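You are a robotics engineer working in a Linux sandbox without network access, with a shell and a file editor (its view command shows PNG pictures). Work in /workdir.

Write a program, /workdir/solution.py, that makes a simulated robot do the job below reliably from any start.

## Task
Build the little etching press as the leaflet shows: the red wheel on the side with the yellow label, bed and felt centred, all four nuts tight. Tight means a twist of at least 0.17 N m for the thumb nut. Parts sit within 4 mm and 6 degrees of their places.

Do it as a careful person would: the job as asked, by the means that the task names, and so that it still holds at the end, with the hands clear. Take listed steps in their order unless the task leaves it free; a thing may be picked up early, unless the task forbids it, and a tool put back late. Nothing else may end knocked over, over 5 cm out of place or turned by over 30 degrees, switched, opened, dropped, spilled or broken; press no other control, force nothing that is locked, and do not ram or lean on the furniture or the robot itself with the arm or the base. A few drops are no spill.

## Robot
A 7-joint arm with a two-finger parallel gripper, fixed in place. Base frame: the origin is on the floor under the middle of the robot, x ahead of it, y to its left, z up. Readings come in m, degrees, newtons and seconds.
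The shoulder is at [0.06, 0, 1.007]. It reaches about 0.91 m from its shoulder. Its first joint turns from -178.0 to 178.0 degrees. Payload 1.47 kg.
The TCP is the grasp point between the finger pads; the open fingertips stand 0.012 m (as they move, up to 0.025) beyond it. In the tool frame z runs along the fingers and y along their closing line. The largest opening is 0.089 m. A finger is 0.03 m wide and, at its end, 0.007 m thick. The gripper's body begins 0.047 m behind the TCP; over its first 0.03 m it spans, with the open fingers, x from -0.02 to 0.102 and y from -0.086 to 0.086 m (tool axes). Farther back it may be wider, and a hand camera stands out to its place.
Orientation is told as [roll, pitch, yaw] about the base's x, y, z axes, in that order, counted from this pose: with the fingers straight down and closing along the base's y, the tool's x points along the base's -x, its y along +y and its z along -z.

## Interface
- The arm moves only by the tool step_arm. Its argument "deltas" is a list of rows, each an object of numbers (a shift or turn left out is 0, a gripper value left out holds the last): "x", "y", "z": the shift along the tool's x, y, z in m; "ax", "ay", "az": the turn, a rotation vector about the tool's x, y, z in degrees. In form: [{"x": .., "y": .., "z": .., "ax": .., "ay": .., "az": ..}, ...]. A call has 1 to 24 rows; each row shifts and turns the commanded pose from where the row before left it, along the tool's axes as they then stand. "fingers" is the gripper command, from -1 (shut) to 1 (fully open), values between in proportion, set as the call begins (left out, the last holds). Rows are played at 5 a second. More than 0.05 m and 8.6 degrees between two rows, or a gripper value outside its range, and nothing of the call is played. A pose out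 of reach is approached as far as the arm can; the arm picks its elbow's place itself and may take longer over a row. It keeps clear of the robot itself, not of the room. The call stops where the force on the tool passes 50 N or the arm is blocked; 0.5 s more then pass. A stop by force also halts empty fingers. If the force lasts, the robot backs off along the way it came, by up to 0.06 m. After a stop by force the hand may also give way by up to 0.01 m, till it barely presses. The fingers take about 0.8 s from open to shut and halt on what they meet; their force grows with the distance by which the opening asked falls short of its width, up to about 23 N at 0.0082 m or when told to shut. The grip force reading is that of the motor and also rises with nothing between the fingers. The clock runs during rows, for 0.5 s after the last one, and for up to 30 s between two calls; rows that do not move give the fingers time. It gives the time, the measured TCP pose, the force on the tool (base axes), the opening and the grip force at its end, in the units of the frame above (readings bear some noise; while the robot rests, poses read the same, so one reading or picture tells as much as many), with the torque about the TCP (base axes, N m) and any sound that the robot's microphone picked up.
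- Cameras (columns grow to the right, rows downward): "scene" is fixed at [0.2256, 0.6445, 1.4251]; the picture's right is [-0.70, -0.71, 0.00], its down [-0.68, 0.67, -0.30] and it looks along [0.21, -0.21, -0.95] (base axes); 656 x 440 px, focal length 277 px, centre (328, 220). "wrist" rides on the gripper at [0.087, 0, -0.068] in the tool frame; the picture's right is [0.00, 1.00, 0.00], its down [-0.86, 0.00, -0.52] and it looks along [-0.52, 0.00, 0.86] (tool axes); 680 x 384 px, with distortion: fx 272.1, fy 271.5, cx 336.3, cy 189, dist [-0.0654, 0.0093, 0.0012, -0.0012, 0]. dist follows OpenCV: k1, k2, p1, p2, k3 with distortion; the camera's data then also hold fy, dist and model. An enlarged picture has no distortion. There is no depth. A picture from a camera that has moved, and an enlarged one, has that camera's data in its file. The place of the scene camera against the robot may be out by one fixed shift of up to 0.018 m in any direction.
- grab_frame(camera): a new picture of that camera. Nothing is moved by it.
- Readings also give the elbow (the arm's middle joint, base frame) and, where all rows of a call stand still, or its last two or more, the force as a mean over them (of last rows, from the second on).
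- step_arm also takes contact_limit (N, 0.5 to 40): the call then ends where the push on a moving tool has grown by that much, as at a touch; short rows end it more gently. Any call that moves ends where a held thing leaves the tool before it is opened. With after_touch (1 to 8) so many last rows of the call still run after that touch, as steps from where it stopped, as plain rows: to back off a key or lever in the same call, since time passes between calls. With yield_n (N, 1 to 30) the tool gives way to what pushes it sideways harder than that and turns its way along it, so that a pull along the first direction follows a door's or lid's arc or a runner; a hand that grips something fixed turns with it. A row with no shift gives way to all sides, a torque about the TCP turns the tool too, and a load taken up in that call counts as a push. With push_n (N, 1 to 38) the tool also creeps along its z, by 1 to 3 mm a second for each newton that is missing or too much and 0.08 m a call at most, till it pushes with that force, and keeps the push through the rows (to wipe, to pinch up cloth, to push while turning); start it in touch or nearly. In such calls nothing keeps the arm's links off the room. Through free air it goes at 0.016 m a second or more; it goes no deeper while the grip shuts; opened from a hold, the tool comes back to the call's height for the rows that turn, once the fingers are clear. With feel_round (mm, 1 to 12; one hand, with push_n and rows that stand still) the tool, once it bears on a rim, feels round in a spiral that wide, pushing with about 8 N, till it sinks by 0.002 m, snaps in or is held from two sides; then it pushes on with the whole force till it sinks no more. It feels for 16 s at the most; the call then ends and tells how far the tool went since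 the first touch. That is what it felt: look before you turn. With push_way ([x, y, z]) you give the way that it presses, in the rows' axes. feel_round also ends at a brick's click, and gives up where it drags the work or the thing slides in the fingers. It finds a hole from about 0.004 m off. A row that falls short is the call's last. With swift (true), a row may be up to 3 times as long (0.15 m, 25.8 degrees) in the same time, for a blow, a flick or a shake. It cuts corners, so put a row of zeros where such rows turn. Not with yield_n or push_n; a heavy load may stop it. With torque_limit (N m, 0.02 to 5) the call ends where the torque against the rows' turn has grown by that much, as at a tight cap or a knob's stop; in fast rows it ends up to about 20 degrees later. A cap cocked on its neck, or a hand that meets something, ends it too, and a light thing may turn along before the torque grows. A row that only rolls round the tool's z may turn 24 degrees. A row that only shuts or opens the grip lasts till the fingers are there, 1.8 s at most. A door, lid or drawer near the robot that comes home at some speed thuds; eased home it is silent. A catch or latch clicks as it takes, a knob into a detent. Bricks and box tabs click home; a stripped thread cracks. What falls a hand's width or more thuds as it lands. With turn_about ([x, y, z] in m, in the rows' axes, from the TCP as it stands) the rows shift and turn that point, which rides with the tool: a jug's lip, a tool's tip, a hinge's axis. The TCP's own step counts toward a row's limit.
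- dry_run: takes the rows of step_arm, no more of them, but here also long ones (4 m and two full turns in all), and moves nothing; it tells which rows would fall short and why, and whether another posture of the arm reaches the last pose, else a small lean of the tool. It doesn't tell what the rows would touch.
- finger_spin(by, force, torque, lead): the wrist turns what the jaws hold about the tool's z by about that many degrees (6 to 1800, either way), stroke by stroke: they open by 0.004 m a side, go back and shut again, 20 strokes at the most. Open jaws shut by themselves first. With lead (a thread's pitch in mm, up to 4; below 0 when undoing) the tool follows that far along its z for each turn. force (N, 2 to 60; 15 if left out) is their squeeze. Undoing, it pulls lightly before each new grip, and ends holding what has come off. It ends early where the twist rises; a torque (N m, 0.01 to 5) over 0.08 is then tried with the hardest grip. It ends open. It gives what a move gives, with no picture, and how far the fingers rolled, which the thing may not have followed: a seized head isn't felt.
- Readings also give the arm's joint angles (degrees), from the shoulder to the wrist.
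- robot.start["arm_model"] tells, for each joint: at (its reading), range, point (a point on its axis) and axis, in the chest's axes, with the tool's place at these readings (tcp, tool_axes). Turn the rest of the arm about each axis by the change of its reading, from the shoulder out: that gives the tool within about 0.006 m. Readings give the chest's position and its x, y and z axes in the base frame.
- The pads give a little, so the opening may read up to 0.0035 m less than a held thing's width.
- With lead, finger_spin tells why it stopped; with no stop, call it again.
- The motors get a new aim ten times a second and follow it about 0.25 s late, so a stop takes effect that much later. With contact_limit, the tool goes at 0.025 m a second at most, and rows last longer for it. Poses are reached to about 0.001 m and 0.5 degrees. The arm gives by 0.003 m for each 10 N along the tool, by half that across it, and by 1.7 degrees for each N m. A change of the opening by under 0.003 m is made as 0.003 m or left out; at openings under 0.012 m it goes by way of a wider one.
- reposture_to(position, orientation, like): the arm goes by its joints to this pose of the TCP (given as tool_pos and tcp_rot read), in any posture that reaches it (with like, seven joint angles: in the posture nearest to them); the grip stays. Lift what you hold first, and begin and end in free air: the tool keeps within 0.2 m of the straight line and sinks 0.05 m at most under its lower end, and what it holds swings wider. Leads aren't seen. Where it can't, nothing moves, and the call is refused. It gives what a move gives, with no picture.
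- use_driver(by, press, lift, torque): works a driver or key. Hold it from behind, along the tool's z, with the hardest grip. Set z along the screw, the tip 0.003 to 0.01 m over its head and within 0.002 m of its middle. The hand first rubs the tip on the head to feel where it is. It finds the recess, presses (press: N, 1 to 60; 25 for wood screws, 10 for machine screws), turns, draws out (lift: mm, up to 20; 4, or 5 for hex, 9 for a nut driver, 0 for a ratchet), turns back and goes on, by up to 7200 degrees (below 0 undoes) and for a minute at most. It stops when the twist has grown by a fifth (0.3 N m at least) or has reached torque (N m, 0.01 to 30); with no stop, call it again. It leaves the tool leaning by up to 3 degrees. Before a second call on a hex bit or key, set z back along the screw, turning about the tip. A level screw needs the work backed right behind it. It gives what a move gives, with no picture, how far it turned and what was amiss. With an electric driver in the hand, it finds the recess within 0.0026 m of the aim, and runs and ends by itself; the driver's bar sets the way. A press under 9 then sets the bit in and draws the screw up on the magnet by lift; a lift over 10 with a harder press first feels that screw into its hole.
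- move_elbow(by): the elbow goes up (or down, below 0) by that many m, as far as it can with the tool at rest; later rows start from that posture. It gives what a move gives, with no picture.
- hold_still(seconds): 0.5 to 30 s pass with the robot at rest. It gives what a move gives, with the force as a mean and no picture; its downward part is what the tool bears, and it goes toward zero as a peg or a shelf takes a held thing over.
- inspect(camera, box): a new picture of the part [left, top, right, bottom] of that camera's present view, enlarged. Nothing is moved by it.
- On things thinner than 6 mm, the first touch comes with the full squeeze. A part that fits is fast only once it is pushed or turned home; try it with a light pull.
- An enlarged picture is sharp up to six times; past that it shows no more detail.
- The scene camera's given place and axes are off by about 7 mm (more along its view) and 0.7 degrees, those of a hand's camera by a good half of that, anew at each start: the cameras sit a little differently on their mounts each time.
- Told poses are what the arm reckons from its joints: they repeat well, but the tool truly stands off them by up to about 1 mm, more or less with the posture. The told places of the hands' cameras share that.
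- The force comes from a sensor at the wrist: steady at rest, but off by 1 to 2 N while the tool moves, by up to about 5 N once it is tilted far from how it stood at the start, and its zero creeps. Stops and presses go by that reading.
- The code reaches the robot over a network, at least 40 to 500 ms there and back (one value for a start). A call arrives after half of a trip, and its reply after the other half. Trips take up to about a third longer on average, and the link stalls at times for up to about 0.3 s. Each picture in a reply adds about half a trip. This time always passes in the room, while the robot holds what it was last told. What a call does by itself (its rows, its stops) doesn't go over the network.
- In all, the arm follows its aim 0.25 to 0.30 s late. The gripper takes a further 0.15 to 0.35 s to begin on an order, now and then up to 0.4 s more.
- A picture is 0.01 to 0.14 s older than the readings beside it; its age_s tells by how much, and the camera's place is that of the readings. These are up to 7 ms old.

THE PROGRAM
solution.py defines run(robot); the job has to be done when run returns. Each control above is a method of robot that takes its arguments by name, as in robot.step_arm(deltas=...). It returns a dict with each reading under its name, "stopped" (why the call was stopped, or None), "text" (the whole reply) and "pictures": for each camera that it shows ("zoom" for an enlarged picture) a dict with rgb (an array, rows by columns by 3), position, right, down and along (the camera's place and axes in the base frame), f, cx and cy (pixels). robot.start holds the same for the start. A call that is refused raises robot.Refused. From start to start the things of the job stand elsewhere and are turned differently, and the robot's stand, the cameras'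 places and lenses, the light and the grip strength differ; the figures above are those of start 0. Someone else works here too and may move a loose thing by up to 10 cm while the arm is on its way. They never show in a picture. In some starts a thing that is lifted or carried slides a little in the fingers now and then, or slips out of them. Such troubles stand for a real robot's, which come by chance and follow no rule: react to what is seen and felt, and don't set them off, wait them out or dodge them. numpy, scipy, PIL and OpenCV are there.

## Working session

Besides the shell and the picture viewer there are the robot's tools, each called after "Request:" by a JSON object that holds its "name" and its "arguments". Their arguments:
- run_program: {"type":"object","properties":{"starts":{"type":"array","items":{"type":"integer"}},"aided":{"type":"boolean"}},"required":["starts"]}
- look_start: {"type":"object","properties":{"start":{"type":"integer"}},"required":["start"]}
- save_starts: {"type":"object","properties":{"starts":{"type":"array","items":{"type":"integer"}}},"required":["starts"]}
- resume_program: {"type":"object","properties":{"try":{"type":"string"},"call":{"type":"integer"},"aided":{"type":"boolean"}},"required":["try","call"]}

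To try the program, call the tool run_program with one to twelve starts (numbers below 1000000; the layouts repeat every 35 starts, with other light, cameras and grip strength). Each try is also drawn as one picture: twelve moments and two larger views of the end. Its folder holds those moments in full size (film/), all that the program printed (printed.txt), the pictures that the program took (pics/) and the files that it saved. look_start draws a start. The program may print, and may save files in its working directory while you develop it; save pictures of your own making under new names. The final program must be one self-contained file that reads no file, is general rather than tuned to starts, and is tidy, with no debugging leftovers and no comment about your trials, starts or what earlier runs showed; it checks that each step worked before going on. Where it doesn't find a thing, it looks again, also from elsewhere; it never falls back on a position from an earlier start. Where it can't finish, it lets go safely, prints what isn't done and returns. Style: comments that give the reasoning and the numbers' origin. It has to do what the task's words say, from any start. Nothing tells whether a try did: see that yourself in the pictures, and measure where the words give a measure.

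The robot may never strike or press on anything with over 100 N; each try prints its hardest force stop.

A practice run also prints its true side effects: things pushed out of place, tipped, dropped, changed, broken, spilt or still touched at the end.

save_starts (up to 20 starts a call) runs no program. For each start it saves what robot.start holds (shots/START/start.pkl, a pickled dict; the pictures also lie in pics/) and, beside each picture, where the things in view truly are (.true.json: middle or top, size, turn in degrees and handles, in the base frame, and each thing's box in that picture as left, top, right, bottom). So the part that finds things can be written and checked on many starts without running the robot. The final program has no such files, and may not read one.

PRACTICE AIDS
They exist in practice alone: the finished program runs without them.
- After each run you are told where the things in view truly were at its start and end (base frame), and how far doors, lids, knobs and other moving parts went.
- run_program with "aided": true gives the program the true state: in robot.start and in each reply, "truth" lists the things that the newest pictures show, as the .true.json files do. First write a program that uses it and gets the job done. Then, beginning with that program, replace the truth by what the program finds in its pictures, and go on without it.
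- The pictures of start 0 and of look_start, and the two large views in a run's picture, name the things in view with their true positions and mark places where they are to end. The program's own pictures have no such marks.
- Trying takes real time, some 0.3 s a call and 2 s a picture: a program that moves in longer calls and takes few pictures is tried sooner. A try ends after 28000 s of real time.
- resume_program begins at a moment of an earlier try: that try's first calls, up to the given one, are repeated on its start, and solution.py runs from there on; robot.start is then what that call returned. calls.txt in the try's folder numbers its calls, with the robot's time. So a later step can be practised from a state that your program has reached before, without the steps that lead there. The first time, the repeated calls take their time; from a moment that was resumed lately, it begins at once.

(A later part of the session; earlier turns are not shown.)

```bash
cd /workdir && ls . dev runs && cat build.sh && wc -l dev/*.py && cat dev/a_geom.py
```

```text
.:
__pycache__
build.sh
dev
log.txt
m.png
m0.png
m1.png
m2.png
mont.py
pics
runs
shots
solution.py
start0
tab.py

dev:
a_geom.py
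b_view.py
base0.py
big.pkl
c_shapes.py
cal1.pkl
cal2.pkl
cal3.pkl
cal4.pkl
cal5.pkl
d_search.py
d_tcalib.py
e_arm.py
frame_fit.pkl
m_f11.py
m_frame.py
m_joint.py
m_joint2.py
m_joint3.py
m_joint4.py
m_parts.py
meas.py
poses.pkl
sv.py
t1.py
t2.py
t3.py
t4.py
t5.py
t6.py
t7.py
t8.py
x_noise.py
x_phys.py

runs:
002_start0
003_start16
004_start11
005_start11
006_start11
007_start10
007_start9
008_start0
008_start1
008_start10
008_start13
008_start2
008_start3
008_start4
008_start5
008_start6
008_start7
008_start8
008_start9
009_start0
010_start0
#!/bin/bash
# build.sh [extra files]: concatenates the modules into solution.py
cd /workdir; cat $(ls dev/[a-l]_*.py) "$@" > solution.py; python3 -m py_compile solution.py
  259 dev/a_geom.py
  272 dev/b_view.py
   48 dev/base0.py
  128 dev/c_shapes.py
  206 dev/d_search.py
   46 dev/d_tcalib.py
  178 dev/e_arm.py
   10 dev/m_f11.py
   18 dev/m_frame.py
   20 dev/m_joint.py
   45 dev/m_joint2.py
   62 dev/m_joint3.py
   63 dev/m_joint4.py
   41 dev/m_parts.py
   52 dev/meas.py
   26 dev/sv.py
   17 dev/t1.py
   13 dev/t2.py
   10 dev/t3.py
   23 dev/t4.py
   11 dev/t5.py
   23 dev/t6.py
   14 dev/t7.py
   16 dev/t8.py
   13 dev/x_noise.py
   86 dev/x_phys.py
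 1700 total
import copy
import functools
import itertools

import cv2
import numpy as np
from scipy.ndimage import map_coordinates
from scipy.spatial import ConvexHull
from scipy.spatial.transform import Rotation

# ---------------------------------------------------------------------------
# Poses are 4 x 4 matrices. Lengths are in mm and angles in degrees; only the
# Arm and View classes see the robot's metres.
# ---------------------------------------------------------------------------
X, Y, Z = np.eye(3)


def unit(v):
    v = np.asarray(v, float)
    return v / np.maximum(np.linalg.norm(v, axis=-1, keepdims=True), 1e-12)


def shift(x=0.0, y=0.0, z=0.0):
    T = np.eye(4)
    T[:3, 3] = x, y, z
    return T


def turn(axis, degrees):
    T = np.eye(4)
    T[:3, :3] = cv2.Rodrigues(unit(axis) * np.radians(degrees))[0]
    return T


def pose(R, p):
    T = np.eye(4)
    T[:3, :3], T[:3, 3] = R, p
    return T


def inv(T):
    return pose(T[:3, :3].T, -T[:3, :3].T @ T[:3, 3])


def apply(T, points):
    return np.asarray(points, float) @ T[:3, :3].T + T[:3, 3]


def rotvec(R):
    return np.degrees(Rotation.from_matrix(R[:3, :3]).as_rotvec())


def angle(a, b):
    return float(np.degrees(np.arccos(np.clip(unit(a) @ unit(b), -1, 1))))


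def heading(v):
    return float(np.degrees(np.arctan2(v[1], v[0])))


def wrap(degrees):
    return (degrees + 180) % 360 - 180


def gap(A, B):
    """Distance and angle between two poses."""
    return np.linalg.norm(A[:3, 3] - B[:3, 3]), np.linalg.norm(rotvec(inv(A) @ B))


def nudged(T, step):
    """T shifted by step[:3] and turned about its own origin by step[3:] (rad), in outer axes."""
    return pose(cv2.Rodrigues(np.array(step[3:6]))[0] @ T[:3, :3], T[:3, 3] + step[:3])


def aligning(a, b):
    """The shortest turn that takes direction a to direction b."""
    axis = np.cross(a, b)
    if np.linalg.norm(axis) < 1e-9:
        axis = np.cross(a, [0.3, 0.5, 0.8])
    return turn(axis, angle(a, b))


def blend(A, B, share):
    """The pose that lies this share of the way from A to B."""
    step = np.r_[B[:3, 3] - A[:3, 3], np.radians(rotvec(B @ inv(A)))]
    return nudged(A, step * share)


def sphere_points(count):
    """Evenly spread directions (a Fibonacci spiral)."""
    z = 1 - (2 * np.arange(count) + 1) / count
    phi = np.arange(count) * np.pi * (3 - np.sqrt(5))
    return np.c_[np.sqrt(1 - z * z) * np.cos(phi), np.sqrt(1 - z * z) * np.sin(phi), z]


DIRECTIONS = sphere_points(300)  # about 12 degrees apart


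# ---------------------------------------------------------------------------
# Shapes: every thing is a union of convex solids, each given by its corners.
# ---------------------------------------------------------------------------
def box(xs, ys, zs):
    """All points with these coordinates: the corners of a box, or a lattice."""
    return np.stack(np.meshgrid(xs, ys, zs, indexing="ij"), -1).reshape(-1, 3).astype(float)


def lathe(profile, sides=24):
    """A convex solid of revolution about z from (radius, z) pairs."""
    phi = np.arange(sides) * 2 * np.pi / sides
    return np.array([(r * np.cos(a), r * np.sin(a), z) for r, z in profile for a in phi])


def prism(outline, axis, a, b):
    """A flat outline drawn out from a to b along the axis with that number."""
    return np.array([np.insert(np.array(p, float), axis, t) for p in outline for t in (a, b)])


def mirrored(solids, *axes):
    for axis in axes:
        solids = solids + [s * (1 - 2 * axis) for s in solids]
    return solids


class Solids:
    """A union of convex solids, as half-spaces, for distance and sight tests."""

    def __init__(self, solids):
        planes = [np.unique(ConvexHull(corners).equations.round(5) + 0.0, axis=0) for corners in solids]
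        self.planes = np.vstack(planes).astype(np.float32)
        self.first = np.cumsum([0] + [len(p) for p in planes[:-1]])
        self.each, self.corners = solids, np.vstack(solids)
        self.low, self.high = self.corners.min(0), self.corners.max(0)
        self.middle = (self.low + self.high) / 2
        self.radius = np.linalg.norm(self.corners - self.middle, axis=1).max()

    def heights(self, points):
        return self.planes[:, :3] @ np.asarray(points, np.float32).T + self.planes[:, 3:]

    def distance(self, points):
        """Below 0 inside; outside it never exceeds the true distance."""
        return np.maximum.reduceat(self.heights(points), self.first).min(0)

    def near(self, points, reach):
        """Which points lie within reach of the box round the solids."""
        return ((points > self.low - reach) & (points < self.high + reach)).all(-1)

    def hides(self, points, eye):
        """Which points have a solid between themselves and the eye.

        The solids are shrunk by 0.2 mm, so that no edge hides itself.
        """
        near, far = self.heights(points) + 0.2, self.heights([eye]) + 0.2
        with np.errstate(divide="ignore", invalid="ignore"):
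            cut = near / (near - far)
        enter = np.where(near > 0, np.where(far < 0, cut, 2), 0)
        leave = np.where((near <= 0) & (far > 0), cut, 1)
        return (np.maximum.reduceat(enter, self.first) < np.minimum.reduceat(leave, self.first)).any(0)


def in_sight(points, eye, things):
    """Which points none of the (solids, pose) pairs hides from the eye."""
    shown = np.ones(len(points), bool)
    for solids, T in things:
        index, back = np.flatnonzero(shown), inv(T)
        local, origin = apply(back, points[index]), apply(back, eye)
        near = np.linalg.norm(np.cross(unit(local - origin), solids.middle - origin), axis=1) < solids.radius
        if near.any():
            shown[index[near]] = ~solids.hides(local[near], origin)
    return shown


class Shape(Solids):
    """A thing's solids, with sample points on its edges and on its faces.

    paints: (colour, solids) pairs, the most telling colour first.
    marks: (closed outline, face normal) pairs for holes, which show as edges
    but do not change the solid.
    flips: the axes about which half a turn leaves the thing as it was.
    axis: its axis, if it is round.
    rests: the directions that point down when it lies at rest, the usual one first.
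    """

    def __init__(self, name, paints, marks=(), spacing=2.0, flips=(), axis=None, rests=(-Z,)):
        self.painted = [(corners, colour) for colour, solids in paints for corners in solids]
        super().__init__([corners for corners, _ in self.painted])
        self.name, self.axis, self.rests = name, axis, unit(rests)
        self.paints = tuple(colour for colour, _ in paints)
        self.twins = [np.eye(4)] + [shift(*self.middle) @ turn(a, 180) @ shift(*-self.middle) for a in flips]
        self._aspects = {}
        edges, skin = [], []
        random = np.random.default_rng(0)
        for colour, (_, solids) in enumerate(paints):
            for corners in solids:
                hull = ConvexHull(corners)
                normals = hull.equations[:, :3]
                for i, triangle in enumerate(hull.simplices):
                    for k, j in enumerate(hull.neighbors[i]):
                        if i < j and normals[i] @ normals[j] < 0.9999:
                            edges.append((*corners[np.delete(triangle, k)], normals[i], normals[j]))
                    a, b, c = corners[triangle]
                    area = np.linalg.norm(np.cross(b - a, c - a)) / 2
                    count = int(area / (1.5 * spacing) ** 2 + random.random())
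                    skin += [(w @ corners[triangle], normals[i], colour) for w in random.dirichlet([1] * 3, count)]
        points, normals, colours = (np.array(column) for column in zip(*skin))
        bare = self.distance(points + 0.3 * normals) > 0.1
        self.skin, self.skin_normal, self.skin_paint = points[bare], normals[bare], colours[bare]

        point, along, left, right = self._sample(edges, spacing)
        # Where two solids meet flush there is no edge to be seen: of a ring of
        # points round it, about half or all then lie inside the union.
        phi = (np.arange(24) + 0.5) * np.pi / 12
        ring = np.cos(phi)[:, None, None] * left + np.sin(phi)[:, None, None] * np.cross(along, left)
        inside = np.array([self.distance(point + 0.2 * r) < 0 for r in ring]).sum(0)
        smooth = (left * right).sum(1) > 0.92
        keep = np.where(smooth, inside < 14, (np.abs(inside - 12) > 0) & (inside < 23))
        columns = [c[keep] for c in (point, along, left, right, smooth)]
        if marks:
            drawn = self._sample([(a, b, n, n) for outline, n in marks
                                  for a, b in zip(outline, np.roll(outline, 1, 0))], spacing / 1.5)
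            drawn.append(np.zeros(len(drawn[0]), bool))
            columns = [np.concatenate(pair) for pair in zip(columns, drawn)]
        self.point, self.along, self.left, self.right, self.smooth = columns
        self.cloud = np.vstack([self.skin, self.point])

    @staticmethod
    def _sample(edges, spacing):
        rows, owed = [], 0.5
        for a, b, left, right in edges:
            owed += np.linalg.norm(b - a) / spacing
            count, owed = int(owed), owed % 1
            rows += [(a + (b - a) * (k + 0.5) / count, unit(b - a), left, right) for k in range(count)]
        return [np.array(column) for column in zip(*rows)]

    def keep_edges(self, keep):
        self.point, self.along, self.left, self.right, self.smooth = (
            column[keep] for column in (self.point, self.along, self.left, self.right, self.smooth))

    def seen_edges(self, eye):
        """The edge samples that show from the eye (given in the thing's own axes).

        A round surface has an edge only where it turns away from the eye.
        """
        sight = unit(eye - self.point)
        left, right = (self.left * sight).sum(1), (self.right * sight).sum(1)
        index = np.flatnonzero(np.where(self.smooth, left * right < 0, np.maximum(left, right) > 0.05))
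        return index[~self.hides(self.point[index], eye)]

    def seen_skin(self, eye):
        index = np.flatnonzero((self.skin_normal * unit(eye - self.skin)).sum(1) > 0.2)
        return index[~self.hides(self.skin[index], eye)]

    def aspect(self, k):
        """An even choice of the edge and face samples that show from DIRECTIONS[k]."""
        if k not in self._aspects:
            eye = self.middle + DIRECTIONS[k] * (300 + 2 * self.radius)
            self._aspects[k] = [np.resize(index if len(index) else 0, count) if len(index) < count
                                else index[np.arange(count) * len(index) // count]
                                for index, count in ((self.seen_edges(eye), 96), (self.seen_skin(eye), 48))]
        return self._aspects[k]
```

```bash
cd /workdir && cat dev/b_view.py
```

```text
# ---------------------------------------------------------------------------
# Pictures, and fitting a shape's edges to them
# ---------------------------------------------------------------------------
# Taken relative to the brightness, an edge is as strong in shadow as in full
# light. 7 % is several times the grain and less than a faint true edge.
FAINT = 0.07

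# Ranges of log brightness, log(red / green) and log(green / blue), each counted
# from the bench's wood, which cancels the light and the camera's colour cast.
PAINTS = {
    "green": [(-9, 0.2), (-9, -0.26), (-0.35, 0.25)],
    "grey": [(-9, 9), (-0.32, 0.04), (-0.52, -0.16)],  # glossy steel and black may have any brightness
    "paper": [(-0.5, 9), (-0.3, -0.04), (-0.42, -0.12)],
    "cream": [(0.05, 9), (-0.26, -0.05), (-0.25, -0.07)],
    "wood": [(-1.3, 0.5), (-0.1, 0.25), (-0.12, 0.4)],
    "brass": [(-9, 9), (-0.3, 0.45), (0.2, 9)],
    "yellow": [(-1, 9), (-0.15, 0.12), (0.22, 9)],
    "blue": [(-9, 9), (-9, -0.05), (-9, -0.5)],
    "red": [(-9, 9), (0.35, 9), (-0.4, 0.25)],
}
WOOD = 4.8, 0.28, 0.42  # the same three for light wood, till it has been seen


def tones(rgb):
    logs = np.log(rgb.astype(np.float32) + 4)
    return logs @ np.float32([[1 / 3, 1, 0], [1 / 3, -1, 1], [1 / 3, 0, -1]])


def wood_tone(rgb, guess):
    """The typical tone of a picture's wood, or the guess where it shows too little of it."""
    values = tones(rgb[::4, ::4]).reshape(-1, 3)
    wood = (np.abs(values - guess) < (0.6, 0.13, 0.15)).all(1)
    return np.median(values[wood], 0) if wood.mean() > 0.1 else np.array(guess)


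def drawn_once(method):
    """Keep what a View has worked out from its picture."""
    def kept(self, *args):
        if (method, args) not in self._drawn:
            self._drawn[method, args] = method(self, *args)
        return self._drawn[method, args]
    return kept


class View:
    """A picture without distortion, and where its camera stood.

    mount is the wrist camera's true place against its told one. All views
    share one such matrix, so a new calibration applies to old pictures.
    """

    def __init__(self, picture, mount, wood):
        self.rgb = np.asarray(picture["rgb"], np.uint8)
        # The exposure changes from picture to picture, the colour cast does not.
        self.wood = np.float32([wood_tone(self.rgb, wood)[0], *wood[1:]])
        axes = np.array([picture["right"], picture["down"], picture["along"]]).T
        self.told = pose(Rotation.from_matrix(axes).as_matrix(), 1000 * np.array(picture["position"]))
        self.mount = mount
        self.tool = self.opening = None
        self.f, self.centre = picture["f"], np.array([picture["cx"], picture["cy"]]) - 0.5
        self.size = np.array(self.rgb.shape[1::-1])
        self.blockers = []
        self._drawn = {}

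    def redrawn(self, rgb, f, centre):
        """Another picture from the same camera."""
        view = copy.copy(self)
        view.rgb, view.f, view.centre = rgb, f, centre
        view.size, view._drawn = np.array(rgb.shape[1::-1]), {}
        return view

    @property
    def camera(self):
        return self.told @ self.mount

    @property
    def eye(self):
        return self.camera[:3, 3]

    def project(self, points):
        local = apply(inv(self.camera), points)
        return self.centre + self.f * local[..., :2] / np.maximum(local[..., 2:], 1e-3)

    def ray(self, pixels):
        flat = (np.asarray(pixels, float) - self.centre) / self.f
        return unit(np.concatenate([flat, np.ones_like(flat[..., :1])], -1) @ self.camera[:3, :3].T)

    def on_plane(self, pixels, height):
        ray = self.ray(pixels)
        return self.eye + ray * (height - self.eye[2]) / ray[..., 2:]

    def shows(self, points, others=()):
        """Which points lie in the picture and not behind the hand or one of the other things."""
        pixels = self.project(points)
        shown = ((pixels >= 3) & (pixels < self.size - 3)).all(-1)
        shown[shown] = in_sight(points[shown], self.eye, [*self.blockers, *others])
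        return shown

    def scale(self, point):
        """Pixels per mm at that point."""
        return self.f / max(apply(inv(self.camera), point)[2], 1.0)

    def crop(self, point, radius, scale):
        """What lies within radius mm of the point, at scale pixels per mm or less; None if unseen."""
        ratio, middle = min(1.0, scale / self.scale(point)), self.project(point)
        half = 1.3 * radius * self.scale(point) + 4
        low, high = (np.clip(middle + side * half, 0, self.size).astype(int) for side in (-1, 1))
        if (high - low).min() * ratio < 12 or apply(inv(self.camera), point)[2] < 20:
            return None
        rgb = cv2.resize(self.rgb[low[1]:high[1], low[0]:high[0]], None, fx=ratio, fy=ratio,
                         interpolation=cv2.INTER_AREA)
        return self.redrawn(rgb, self.f * ratio, (self.centre - low + 0.5) * ratio - 0.5)

    def relief(self):
        """The picture with its faint steps from wood to wood stretched, and all else blanked."""
        tone = tones(self.blurred(0.8))
        wood = cv2.erode(np.float32(self.paints(("wood",))[0] > 0), np.ones((5, 5)))[..., None]
        local = cv2.GaussianBlur(tone * wood, (0, 0), 8) / (cv2.GaussianBlur(wood, (0, 0), 8)[..., None] + 1e-6)
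        rgb = np.clip(128 + (tone - local) * wood * (250, 400, 400), 0, 255).astype(np.uint8)
        return self.redrawn(rgb, self.f, self.centre)

    def cover(self, solids, margin=0.0):
        """The pixels taken up by these (corners, pose) pairs, grown by margin mm."""
        mask = np.zeros(self.rgb.shape[:2], np.uint8)
        for corners, T in solids:
            points = apply(T, corners)
            outline = cv2.convexHull(np.clip(self.project(points), -2e4, 2e4).round().astype(np.int32))
            cv2.fillConvexPoly(mask, outline, 1)
            cv2.polylines(mask, [outline], True, 1, 1 + min(int(2 * margin * self.scale(points.mean(0))), 50))
        return mask > 0

    @drawn_once
    def clear(self):
        """The pixels that the hand leaves free."""
        return ~self.cover([(corners, T) for solids, T in self.blockers for corners in solids.each])

    @drawn_once
    def blurred(self, sigma):
        return cv2.GaussianBlur(self.rgb.astype(np.float32), (0, 0), sigma)

    @drawn_once
    def paints(self, names):
        """For each of these paints, how well each pixel fits it, from -1 to 1."""
        tone, softness = tones(self.blurred(0.8)) - self.wood, np.float32([0.15, 0.04, 0.04])
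        return np.clip([(np.minimum(tone - low, high - tone) / softness).min(2)
                        for low, high in (np.float32(PAINTS[name]).T for name in names)], -1, 1)

    @drawn_once
    def edge_maps(self, spread):
        """For each of 8 directions, how clearly an edge runs that way within spread pixels."""
        image = self.blurred(0.8)
        gx, gy = (cv2.Sobel(image, -1, *order, scale=0.25) / (image + 25) for order in ((1, 0), (0, 1)))
        xx, yy, xy = (gx * gx).sum(2), (gy * gy).sum(2), (gx * gy).sum(2)
        energy = xx + yy + 1e-9
        crest = energy / cv2.dilate(energy, np.ones((3, 3))) * energy / (energy + FAINT ** 2)
        disc = cv2.getStructuringElement(cv2.MORPH_ELLIPSE, (2 * spread + 1,) * 2)
        maps = []
        for a in np.arange(8) * np.pi / 8:
            share = (np.sin(a) ** 2 * xx - np.sin(2 * a) * xy + np.cos(a) ** 2 * yy) / energy
            maps.append(cv2.GaussianBlur(cv2.dilate((crest * share ** 5).astype(np.float32), disc),
                                         (0, 0), 0.3 + 0.5 * spread))
        # Clutter has edges in all directions and so tells little.
        return np.array(maps) - 0.5 * np.mean(maps, 0)


def lookup(image, pixels):
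    pixels = np.asarray(pixels, np.float32)
    flat = pixels.reshape(len(pixels), -1, 2)
    found = cv2.remap(image, flat, None, cv2.INTER_LINEAR, borderMode=cv2.BORDER_REPLICATE)
    return found.reshape(pixels.shape[:-1] + image.shape[2:])


def shown_edges(shape, T, view, others=()):
    index = shape.seen_edges(apply(inv(T), view.eye))
    return index[view.shows(apply(T, shape.point[index]), others)]


def match_edges(shape, T, view, index, reach):
    """Search across each edge sample, up to reach mm, for a step in colour.

    Returns the points, the picture normals, the offsets found (pixels) and how
    distinct each step is (0 to 1).
    """
    points = apply(T, shape.point[index])
    pixels = view.project(points)
    along = view.project(points + 0.1 * shape.along[index] @ T[:3, :3].T) - pixels
    length = np.linalg.norm(along, axis=1)
    along = unit(along)
    normal = along[:, ::-1] * (1, -1)
    scale = view.scale(apply(T, shape.middle))
    span = max(reach * scale, 2.5)
    stride = 1 if span < 14 else 2 if span < 36 else 4
    offsets = stride * np.arange(-np.ceil(span / stride) - 1, np.ceil(span / stride) + 2)
    grid = pixels[:, None] + offsets[:, None] * normal[:, None]
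    image = view.blurred(0.8 * stride)
    profile = sum(lookup(image, grid + k * stride * along[:, None]) for k in (-2, 0, 2)) / 3
    change = profile[:, 2:] - profile[:, :-2]
    step = np.linalg.norm(change, axis=2)
    contrast = np.linalg.norm(change / (profile[:, 1:-1] + 25), axis=2)
    distinct = contrast ** 2 / (contrast ** 2 + FAINT ** 2)
    peak = np.zeros(step.shape, bool)
    peak[:, 1:-1] = (step[:, 1:-1] >= step[:, 2:]) & (step[:, 1:-1] > step[:, :-2])
    merit = peak * distinct * contrast ** 0.25 * np.exp(-(offsets[1:-1] / span) ** 2)
    best = np.clip(merit.argmax(1), 1, step.shape[1] - 2)
    row = np.arange(len(best))
    a, b, c = step[row, best - 1], step[row, best], step[row, best + 1]
    found = offsets[best + 1] + stride * np.clip((c - a) / np.maximum(2 * (2 * b - a - c), 1e-6), -0.5, 0.5)
    # An edge seen almost end-on has no reliable direction in the picture.
    weight = distinct[row, best] * peak[row, best] * (length > 0.025 * scale)
    return points, normal, found, weight


def edge_equations(shape, T, view, index, reach):
    """Linear equations, in mm across the line of sight, that move the edges onto their matches.

    Returns each point, the direction in which it should move, by how much, and
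    a weight that falls to zero for matches much farther off than the rest.
    """
    points, normal, found, weight = match_edges(shape, T, view, index, reach)
    camera = view.camera
    local = apply(inv(camera), points)
    across = np.c_[normal, -(normal * local[:, :2]).sum(1) / local[:, 2]] @ camera[:3, :3].T
    miss = found * local[:, 2] / view.f
    limit = max(1.2 * reach, 2.5 * np.median(local[:, 2]) / view.f)
    return points, across, miss, weight * np.clip(1 - (miss / limit) ** 2, 0, 1) ** 2


def motion_columns(points, across, centre):
    """How a shift, and a turn (rad) about centre, move each point in its direction."""
    return np.c_[across, np.cross(points - centre, across)]


def stiffness(play, axes=np.eye(3)):
    """The weight matrix for a pose that is known to so many mm and degrees about these axes."""
    both = np.kron(np.eye(2), axes[:3, :3])
    return both @ np.diag(np.r_[play[:3], np.radians(play[3:])] ** -2.0) @ both.T


FREE, UPRIGHT = stiffness([20, 20, 20, 60, 60, 60]), stiffness([20, 20, 20, 0.01, 0.01, 60])


def fit(shape, T, views, reaches, others=(), prior=FREE):
    """Move the shape, one step for each reach, till its edges lie on those in the views."""
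    first = T
    for reach in reaches:
        H = prior.copy()
        g = prior @ np.r_[first[:3, 3] - T[:3, 3], np.radians(rotvec(first @ inv(T)))]
        for view in views:
            index = shown_edges(shape, T, view, others)
            if len(index) > 5:
                points, across, miss, weight = edge_equations(shape, T, view, index, reach)
                J = motion_columns(points, across, T[:3, 3])
                H += J.T @ (J * weight[:, None])
                g += J.T @ (weight * miss)
        # The damping keeps a step small along what the views hardly tell.
        T = nudged(T, np.linalg.solve(H + stiffness([3, 3, 3, 10, 10, 10]), g))
    return T


def agreement(shape, T, views, others=(), slack=0.5):
    """The share of the shape's visible edges that the views show within slack mm."""
    hits = count = 0
    for view in views:
        index = shown_edges(shape, T, view, others)
        if len(index) > 5:
            _, _, found, weight = match_edges(shape, T, view, index, 2 * slack)
            pixels = max(slack * view.scale(T[:3, 3]), 0.8)
            hits += (weight * np.exp(-0.5 * (found / pixels) ** 2)).sum()
            count += len(index)
    return hits / (count + 10)
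```

```bash
cd /workdir && cat dev/c_shapes.py dev/d_search.py
```

```text
# ---------------------------------------------------------------------------
# The kit. All sizes were measured by fitting these shapes to close pictures.
# Standing parts have their origin in the middle of their underside, rollers
# in the middle of their barrel.
# ---------------------------------------------------------------------------
CHEEK_Y, STUD_X = 37.0, 27.0  # middle of a cheek, and of a stud
SLOT_Z, REST_Z, POST_Z, STUD_Z = 21.5, 46.5, 93.0, 109.0  # slot floor, bed rests, cheek tops, stud tips
BOARD_Z, RISER_Z = 8.0, 17.0


def frame_shape():
    """The bed runs along x, and the yellow label lies on the side of -y."""
    post = prism([(8.45, 9.6), (36, 9.6), (36, POST_Z), (10.3, POST_Z), (8.45, 89.7)], 1, 32.05, 41.95)
    sill = box((-8.45, 8.45), (32.05, 41.95), (9.6, SLOT_Z))
    rest = box((61.2, 70.8), (-32.8, 32.8), (9.6, REST_Z - 5))
    pad = box((61.2, 70.8), (-32.8, 32.8), (REST_Z - 5, REST_Z))
    lip = prism([(27.5, REST_Z), (32.8, REST_Z), (32.8, 50.9), (29.8, 50.9)], 0, 61.2, 70.8)
    stud = lathe([(3, POST_Z), (3, STUD_Z - 2), (2, STUD_Z)], 18) + (STUD_X, CHEEK_Y, 0)
    base = box((-94.4, 94.4), (-45.4, 45.4), (3.2, 9.6))
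    label = box((42.9, 91.2), (-45.1, -34), (9.5, 9.95))
    return Shape("frame", [("green", [base] + mirrored([post], X, Y) + mirrored([sill], Y) + mirrored([rest], X)),
                           ("grey", mirrored([pad], X) + mirrored([lip, stud], X, Y)), ("yellow", [label])], spacing=3)


def slider_shape(name, colour, notched):
    """A body that fits the slot, between two flanges that are chamfered underneath."""
    top = 8 if notched else 16
    flange = prism([(6.6, 0), (8.5, 0), (8.5, top), (5.5, top), (5.5, 1.9)], 0, -12, 12)
    solids = mirrored([flange], Y) + [box((-8, 8), (-5.5, 5.5), (0, top))]
    if notched:
        ear = prism([(4.3, 8), (12, 8), (12, 16), (7.2, 16), (4.3, 12.4)], 1, 5.5, 8.5)
        wall = prism([(4.3, 8), (8, 8), (8, 16), (7.2, 16), (4.3, 12.4)], 1, -5.5, 5.5)
        solids += mirrored([ear], X, Y) + mirrored([wall], X)
    return Shape(name, [(colour, solids)], spacing=1, flips=[Z], rests=(-Z, X, -X, Y, -Y, Z))


def drum(radius, a, b, chamfer=1.2, sides=24):
    """A cylinder along y from a to b."""
    profile = [(radius - chamfer, a), (radius, a + chamfer), (radius, b - chamfer), (radius - chamfer, b)]
    return lathe(profile, sides)[:, [0, 2, 1]]


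def hole(radius, x, z):
    return lathe([(radius, z)]) + (x, 0, 0), Z if z else -Z


def slab_shape(name, colour, length, width, height, marks=(), spacing=3):
    slab = box((-length / 2, length / 2), (-width / 2, width / 2), (0, height))
    return Shape(name, [(colour, [slab])], marks, spacing, flips=(X, Y, Z), rests=(-Z, Z))


def roller_board_shape():
    """The board with two V cradles for each roller and two risers each for bed and felt."""
    solids = [box((-120, 120), (-105, 105), (0, BOARD_Z))]
    for x, middle, top in ((32, -35, 24), (88, -15, 32)):
        half = prism([(0, BOARD_Z), (14, BOARD_Z), (14, top), (12, top), (0, top - 9)], 1, 17, 23)
        solids += [s + (x, middle, 0) for s in mirrored([half], X, Y)]
    for x, y, reach in ((-60, -35, 35), (-30, 69.5, 55)):
        solids += [s + (x, y, 0) for s in mirrored([box((reach - 4, reach + 4), (-20, 20), (BOARD_Z, RISER_Z))], X)]
    return Shape("roller board", [("wood", solids)], spacing=3)


def fittings_board_shape():
    """The board with two risers for each yoke bar."""
    risers = [box((x - 3, x + 3), (65, 75), (BOARD_Z, RISER_Z)) for x in (39, 67)]
    board = box((-110, 110), (-105, 105), (0, BOARD_Z))
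    return Shape("fittings board", [("wood", [board] + mirrored(risers, X))], spacing=3)


def rounded(half, low, high, radius):
    """The outline of a plate with round corners."""
    return [(side * (half - radius + radius * np.cos(a)), z)
            for side in (-1, 1) for a in np.radians([0, 30, 60, 90])
            for z in (high - radius + radius * np.sin(a), low + radius - radius * np.sin(a))]


FRAME = frame_shape()
BEARING = slider_shape("bearing", "brass", True)
BLOCK = slider_shape("pressure block", "blue", False)
BARREL = drum(13, -27.2, 27.2, sides=36)
DRIVE = Shape("drive roller", [("red", [drum(27, -66.2, -56.2, sides=48)]),
                               ("grey", [BARREL, drum(3.7, -56.2, 46.7, 0.5), drum(7.4, -69.2, -66.2, 0.5)])],
              spacing=1.5, axis=Y)
ROLLER = Shape("top roller", [("grey", [BARREL, drum(3.7, -42, 42, 0.5)] + mirrored([drum(7.8, 33.1, 41.1)], Y))],
               spacing=1.5, flips=[Z], axis=Y)
BED = slab_shape("bed", "grey", 170, 54, 6)
FELT = slab_shape("felt", "cream", 110, 52, 2.8, spacing=2.5)
YOKE = slab_shape("yoke bar", "grey", 72, 14, 7.8, [hole(3.7, x, z) for x in (-27.2, 27.2) for z in (0, 7.8)], 1.5)
NUT = Shape("thumb nut", [("brass", [lathe([(12.5, 6), (12.5, 14), (11.55, 15)], 36), lathe([(8.1, 0), (8.1, 6)])])],
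            [hole(4.35, 0, 15), hole(4.35, 0, 0)], 1, axis=Z, rests=(-Z, X, Z))
ROLLER_BOARD, FITTINGS_BOARD = roller_board_shape(), fittings_board_shape()
# The leaflet's panel leans back from its foot, which is taken as the origin.
LEAFLET = Shape("leaflet", [("paper", [prism([(0, 0), (3, 0), (155, 264), (152, 264)], 0, -212, 212)])], spacing=6)


def fingertip(opening):
    """How far the fingertips stand beyond the TCP. Each finger swings on a 55 mm link."""
    return np.sqrt(55 ** 2 - (opening / 2 - 8.9) ** 2) - 29.6


def finger_shape(opening):
    """Both fingers in tool axes, exactly enough to calibrate the camera on: a pad on a plate."""
    pad = prism(rounded(14.6, -35, -1.5, 2.6), 1, 0.05, 2.15)
    plate = prism(rounded(15.8, -36, 0, 3.85), 1, 2.15, 7.1)
    solids = mirrored([s + (0, opening / 2, fingertip(opening)) for s in (pad, plate)], Y)
    shape = Shape("fingers", [("grey", solids)], spacing=1)
    shape.keep_edges(shape.point[:, 2] > fingertip(opening) - 28)  # farther back the links join in
    return shape


@functools.lru_cache(None)
def hand(opening, whole=True):
    """The hand's outer form in tool axes: all of it, or only the jaws that its camera sees."""
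    y, z = opening / 2, fingertip(opening)
    pad = box((-14.6, 14.6), (y, y + 3), (z - 36, z - 1.5))
    plate = prism([(-15.8, z - 36), (-15.8, z - 2.3), (-13.5, z), (13.5, z), (15.8, z - 2.3), (15.8, z - 36)],
                  1, y + 2.15, y + 7.1)
    back = prism([(y + 5, z - 8), (y + 7.1, z - 8), (y + 14.2, z - 12), (y + 20, z - 44), (y + 5, z - 44)], 0, -8, 8)
    link = prism([(y + 3, z - 36), (y + 20, z - 36), (y + 42, z - 46), (y + 42, z - 66), (50, -77), (0, -47)],
                 0, -20, 20)
    palm = box((-20, 20), (-52, 52), (-77, -47))
    body = np.vstack([box((-20, 20), (-52, 52), (-77,)), box((-42, 42), (-55, 55), (-110, -160))])
    wrist = lathe([(50, -160), (65, -200), (65, -310)], 12)
    camera = box((68, 103), (-22, 22), (-90, -50))
    strut = np.vstack([box((68, 103), (-12, 12), (-90, -70)), box((20,), (-12, 12), (-150, -90))])
    return Solids(mirrored([pad, plate, back, link], Y) + ([palm, body, wrist, camera, strut] if whole else []))


# ---------------------------------------------------------------------------
# Searching for a shape's pose among many candidates
# ---------------------------------------------------------------------------
RANDOM = np.random.default_rng(1)
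# The ways in which a candidate may move: shifts along, and turns about, x, y and z.
ANY, LEVEL, FLAT, PINCHED = np.array([[1, 1, 1, 1, 1, 1], [1, 1, 1, 0, 0, 1], [1, 1, 0, 0, 0, 1], [1, 0, 1, 0, 1, 0]])


def rate(shape, poses, views, spread, colour=True):
    """A quick score for each of many poses, from edges within spread mm and from colours."""
    total, count = np.zeros(len(poses)), np.zeros(len(poses))
    for view in views:
        seen = (inv(view.camera) @ poses).astype(np.float32)
        R, p = np.ascontiguousarray(seen[:, :3, :3].transpose(0, 2, 1)), seen[:, None, :3, 3]
        towards = -np.einsum("nij,nj->ni", R, p[:, 0] + shape.middle @ R)
        kinds, kind = np.unique((towards @ DIRECTIONS.T).argmax(1), return_inverse=True)
        edges, skin = (np.array(column)[kind] for column in zip(*map(shape.aspect, kinds)))

        def pixels(points):
            local = points @ R + p
            flat = local[..., :2] / np.maximum(local[..., 2:], 1)
            spot = (flat * np.float32(view.f) + np.float32(view.centre + 0.5)).astype(np.int32)
            column, row = (np.clip(spot[..., k], 0, view.size[k] - 1) for k in (0, 1))
            return flat, row, column, (column == spot[..., 0]) & (row == spot[..., 1]) & view.clear()[row, column]

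        flat, row, column, shown = pixels(np.float32(shape.point)[edges])
        along = np.float32(shape.along)[edges] @ R
        along = along[..., :2] - flat * along[..., 2:]
        way = np.round(np.arctan2(along[..., 1], along[..., 0]) * 8 / np.pi).astype(int) % 8
        maps = view.edge_maps(int(spread * view.scale(poses[0, :3, 3]) + 0.5))
        total += (maps[way, row, column] * shown).mean(1)
        count += shown.mean(1)
        if colour:
            _, row, column, shown = pixels(np.float32(shape.skin)[skin])
            total += 0.4 * (view.paints(shape.paints)[shape.skin_paint[skin], row, column] * shown).mean(1)
    return total / (count + 0.3)


def scattered(shape, poses, count, mm, degrees, ways=ANY, axes=np.eye(3)):
    """count copies of each pose, shifted and turned about its middle at random."""
    poses = np.repeat(poses, count, 0)
    steps = RANDOM.choice([0.4, 1], (len(poses), 1)) * RANDOM.normal(0, ways * np.repeat([mm, degrees], 3), (len(poses), 6))
    middles = poses[:, :3, :3] @ shape.middle + poses[:, :3, 3] + steps[:, :3] @ axes[:3, :3].T
    poses[:, :3, :3] = Rotation.from_rotvec(steps[:, 3:] @ axes[:3, :3].T, degrees=True).as_matrix() @ poses[:, :3, :3]
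    poses[:, :3, 3] = middles - poses[:, :3, :3] @ shape.middle
    return poses


def distinct(shape, poses, count, apart):
    """The first so many poses that differ by more than apart mm at some corner of the shape's box."""
    marks = box(*zip(shape.low, shape.high))
    if shape.axis is not None:
        marks = shape.middle + shape.radius * np.array([shape.axis, -shape.axis])
    spots = [np.einsum("nij,kj->nki", poses[:, :3, :3], apply(S, marks)) + poses[:, None, :3, 3] for S in shape.twins]
    free, chosen = np.ones(len(poses), bool), []
    while free.any() and len(chosen) < count:
        chosen.append(free.argmax())
        for other in spots:
            free &= np.linalg.norm(other - spots[0][chosen[-1]], axis=2).max(1) > apart
    return poses[chosen]


def climb(shape, poses, views, spreads, keep=60, ways=ANY, axes=np.eye(3), colour=True):
    """Let the best candidates climb the score at ever finer spreads; returns them best first."""
    for spread in spreads:
        scores = np.concatenate([rate(shape, poses[k:k + 1000], views, spread, colour)
                                 for k in range(0, len(poses), 1000)])
        poses = distinct(shape, poses[np.argsort(-scores)[:3000]], keep, 1.5 * spread + 1)
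        for _ in range(3):
            tries = scattered(shape, poses, 16, spread, np.degrees(spread / shape.radius), ways, axes)
            tries[::16] = poses
            scores = rate(shape, tries, views, spread, colour).reshape(-1, 16)
            poses = tries.reshape(-1, 16, 4, 4)[np.arange(len(poses)), scores.argmax(1)]
        keep = max(keep * 2 // 3, 4)
    return distinct(shape, poses[np.argsort(-scores.max(1))], keep, 1.5 * spread + 1)


def match(shape, T, views, others=(), slack=0.5):
    """How well the views bear out that pose: 1 if all edges and all colours are as they should be."""
    right = count = 0
    for view in views:
        index = shape.seen_skin(apply(inv(T), view.eye))
        index = index[view.shows(apply(T, shape.skin[index]), others)]
        column, row = view.project(apply(T, shape.skin[index])).round().astype(int).T
        right += (view.paints(shape.paints)[shape.skin_paint[index], row, column] + 1).sum() / 2
        count += len(index)
    # Gloss and reflections spoil some of the colour, so it counts for less than the edges.
    return agreement(shape, T, views, others, slack) * np.sqrt(right / (count + 5))


def telling_patch(shape):
    """The middle and the rms radius of the shape's most telling paint."""
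    points = shape.skin[shape.skin_paint == 0]
    return points.mean(0), np.sqrt(points.var(0).sum())


def blobs(shape, views, spots, count, known=(), within=()):
    """The spots at which the views agree best on a patch of the shape's paint and size.

    Only what shows against the solids within counts. Known things of that paint,
    and the leaflet with its drawings of all parts, are left out.
    """
    paint, size = shape.paints[0], telling_patch(shape)[1]
    alike = [(corners, T) for other, T in known for corners, colour in other.painted
             if colour == paint or other is LEAFLET or {colour, paint} <= {"steel", "cream", "black"} and other is not FRAME]
    total, seen = np.zeros(len(spots)), np.full(len(spots), 0.5)
    for view in views:
        mask = (view.paints((paint,))[0] > 0) & view.clear() & ~view.cover(alike, 1.5)
        if within:
            mask &= view.cover(within)
        ratio = min(1.0, 4 / (size * view.scale(spots.mean(0))))
        small = cv2.resize(np.float32(mask), None, fx=ratio, fy=ratio, interpolation=cv2.INTER_AREA)
        # Taking off the surroundings keeps wider areas of that colour from counting.
        near, far = (cv2.GaussianBlur(small, (0, 0), sigma, borderType=cv2.BORDER_CONSTANT) for sigma in (3, 8))
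        pixels = view.project(spots)
        index = np.flatnonzero(((pixels > 0) & (pixels < view.size - 1)).all(1))
        column, row = pixels[index].T
        shown = view.clear()[row.astype(int), column.astype(int)]
        total[index] += shown * map_coordinates(near - 0.7 * far, (np.array([row, column]) + 0.5) * ratio - 0.5, order=1)
        seen[index] += shown
    # A single view leaves the height open; low is then likelier than high.
    scores, found = total / seen - 5e-4 * (spots[:, 2] - spots[:, 2].min()), []
    while len(found) < count and scores.max() > 0.03:
        found.append(spots[scores.argmax()])
        scores[np.linalg.norm((spots - found[-1]) * (1, 1, 0.4), axis=1) < 1.4 * size] = 0
    return found


def best_fit(shape, poses, views, spread, others=(), guesses=(), ways=ANY, axes=np.eye(3), colour=True):
    """The best match and pose that candidates lead to, which may be off by about spread mm."""
    middle = poses[:, :3, 3].mean(0)
    fine = max(0.4, 0.8 / max(view.scale(middle) for view in views))
    spreads = np.geomspace(max(spread, 2 * fine), fine, 3 + (spread > 4 * fine))
    prior = stiffness(np.where(ways, [20, 20, 20, 60, 60, 60], 0.02), axes)
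    fits = [fit(shape, T, views, fine * np.array([4, 3, 2, 1.5, 1.2, 1]), others, prior)
            for T in (*climb(shape, poses, views, spreads, 60, ways, axes, colour)[:5], *guesses)]
    score = match if colour else agreement
    return max(((score(shape, T, views, others, fine), T) for T in fits), key=lambda found: found[0])


def cropped(shape, views, spot):
    """The views cut down to that place, and to as many pixels as the shape needs."""
    crops = (view.crop(spot, 2 * shape.radius + 8, 150 / shape.radius + 1) for view in views)
    return [crop for crop in crops if crop]


def locate(shape, views, spot, others=(), guesses=(), tumbled=True):
    """The best match and pose for a shape whose telling patch lies about that spot.

    It is sought first as it would lie at rest, then any way up. Since the second
    search has more freedom to fit by chance, it has to do clearly better.
    """
    centre, size = telling_patch(shape)
    views = cropped(shape, views, spot)
    if not views:
        return 0.0, shift(*(spot - centre))

    def search(R, guesses, ways):
        poses = np.tile(np.eye(4), (len(R), 1, 1))
        poses[:, :3, :3], poses[:, :3, 3] = R, spot - R @ centre
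        poses = scattered(shape, poses, 1, 0.35 * size + 1, 2, ways)
        return best_fit(shape, poses, views, 0.15 * size + 0.5, others, guesses, ways)

    rests = RANDOM.choice([aligning(down, -Z)[:3, :3] for down in shape.rests], 3000)
    resting = search(Rotation.from_euler("z", RANDOM.uniform(0, 7, (3000, 1))).as_matrix() @ rests,
                     [levelled(shape, T) for T in guesses], LEVEL)
    if not tumbled:
        return resting
    score, T = search(Rotation.random(6000, RANDOM).as_matrix(), [resting[1], *guesses], ANY)
    return (score, T) if score > 1.07 * resting[0] else resting


def levelled(shape, T):
    """The pose turned about the shape's middle into the nearest way to rest."""
    downs = shape.rests @ T[:3, :3].T
    if shape.axis is not None:  # a round thing rests on any side
        sideways = np.abs(shape.rests @ shape.axis) < 0.5
        axis = T[:3, :3] @ shape.axis
        downs[sideways] = unit(axis * axis[2] - Z + 1e-9)
    middle = apply(T, shape.middle)
    return shift(*middle) @ aligning(downs[downs[:, 2].argmin()], -Z) @ shift(*-middle) @ T


def bench_top(views, leaflet, known):
    """The corners of the bench top in the leaflet's axes: as far as the wood reaches round the frame."""
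    xs, ys = np.arange(-800, 801, 5), np.arange(-500, 501, 5)
    points = apply(leaflet, box(xs, ys, [0]))
    wood, seen = np.zeros((2, len(points)))
    for view in views:
        index = np.flatnonzero(view.shows(points, known))
        column, row = view.project(points[index]).astype(int).T
        wood[index] += view.paints(("wood",))[0, row, column] > 0
        seen[index] += 1
    wood, seen = wood.reshape(len(xs), -1), seen.reshape(len(xs), -1)

    def stretch(steps, share, inside):
        # The parts cover less than 70 % of any line across the bench.
        beyond = np.r_[steps[0], steps[share < 0.3], steps[-1]]
        return beyond[beyond < inside].max() + 6, beyond[beyond > inside].min() - 6

    middle = np.abs(xs) < 380
    depth = stretch(ys, wood[middle].sum(0) / (seen[middle].sum(0) + 1), -60)
    middle = (ys > depth[0]) & (ys < depth[1])
    return box(stretch(xs, wood[:, middle].sum(1) / (seen[:, middle].sum(1) + 1), 0), depth, [0])
```

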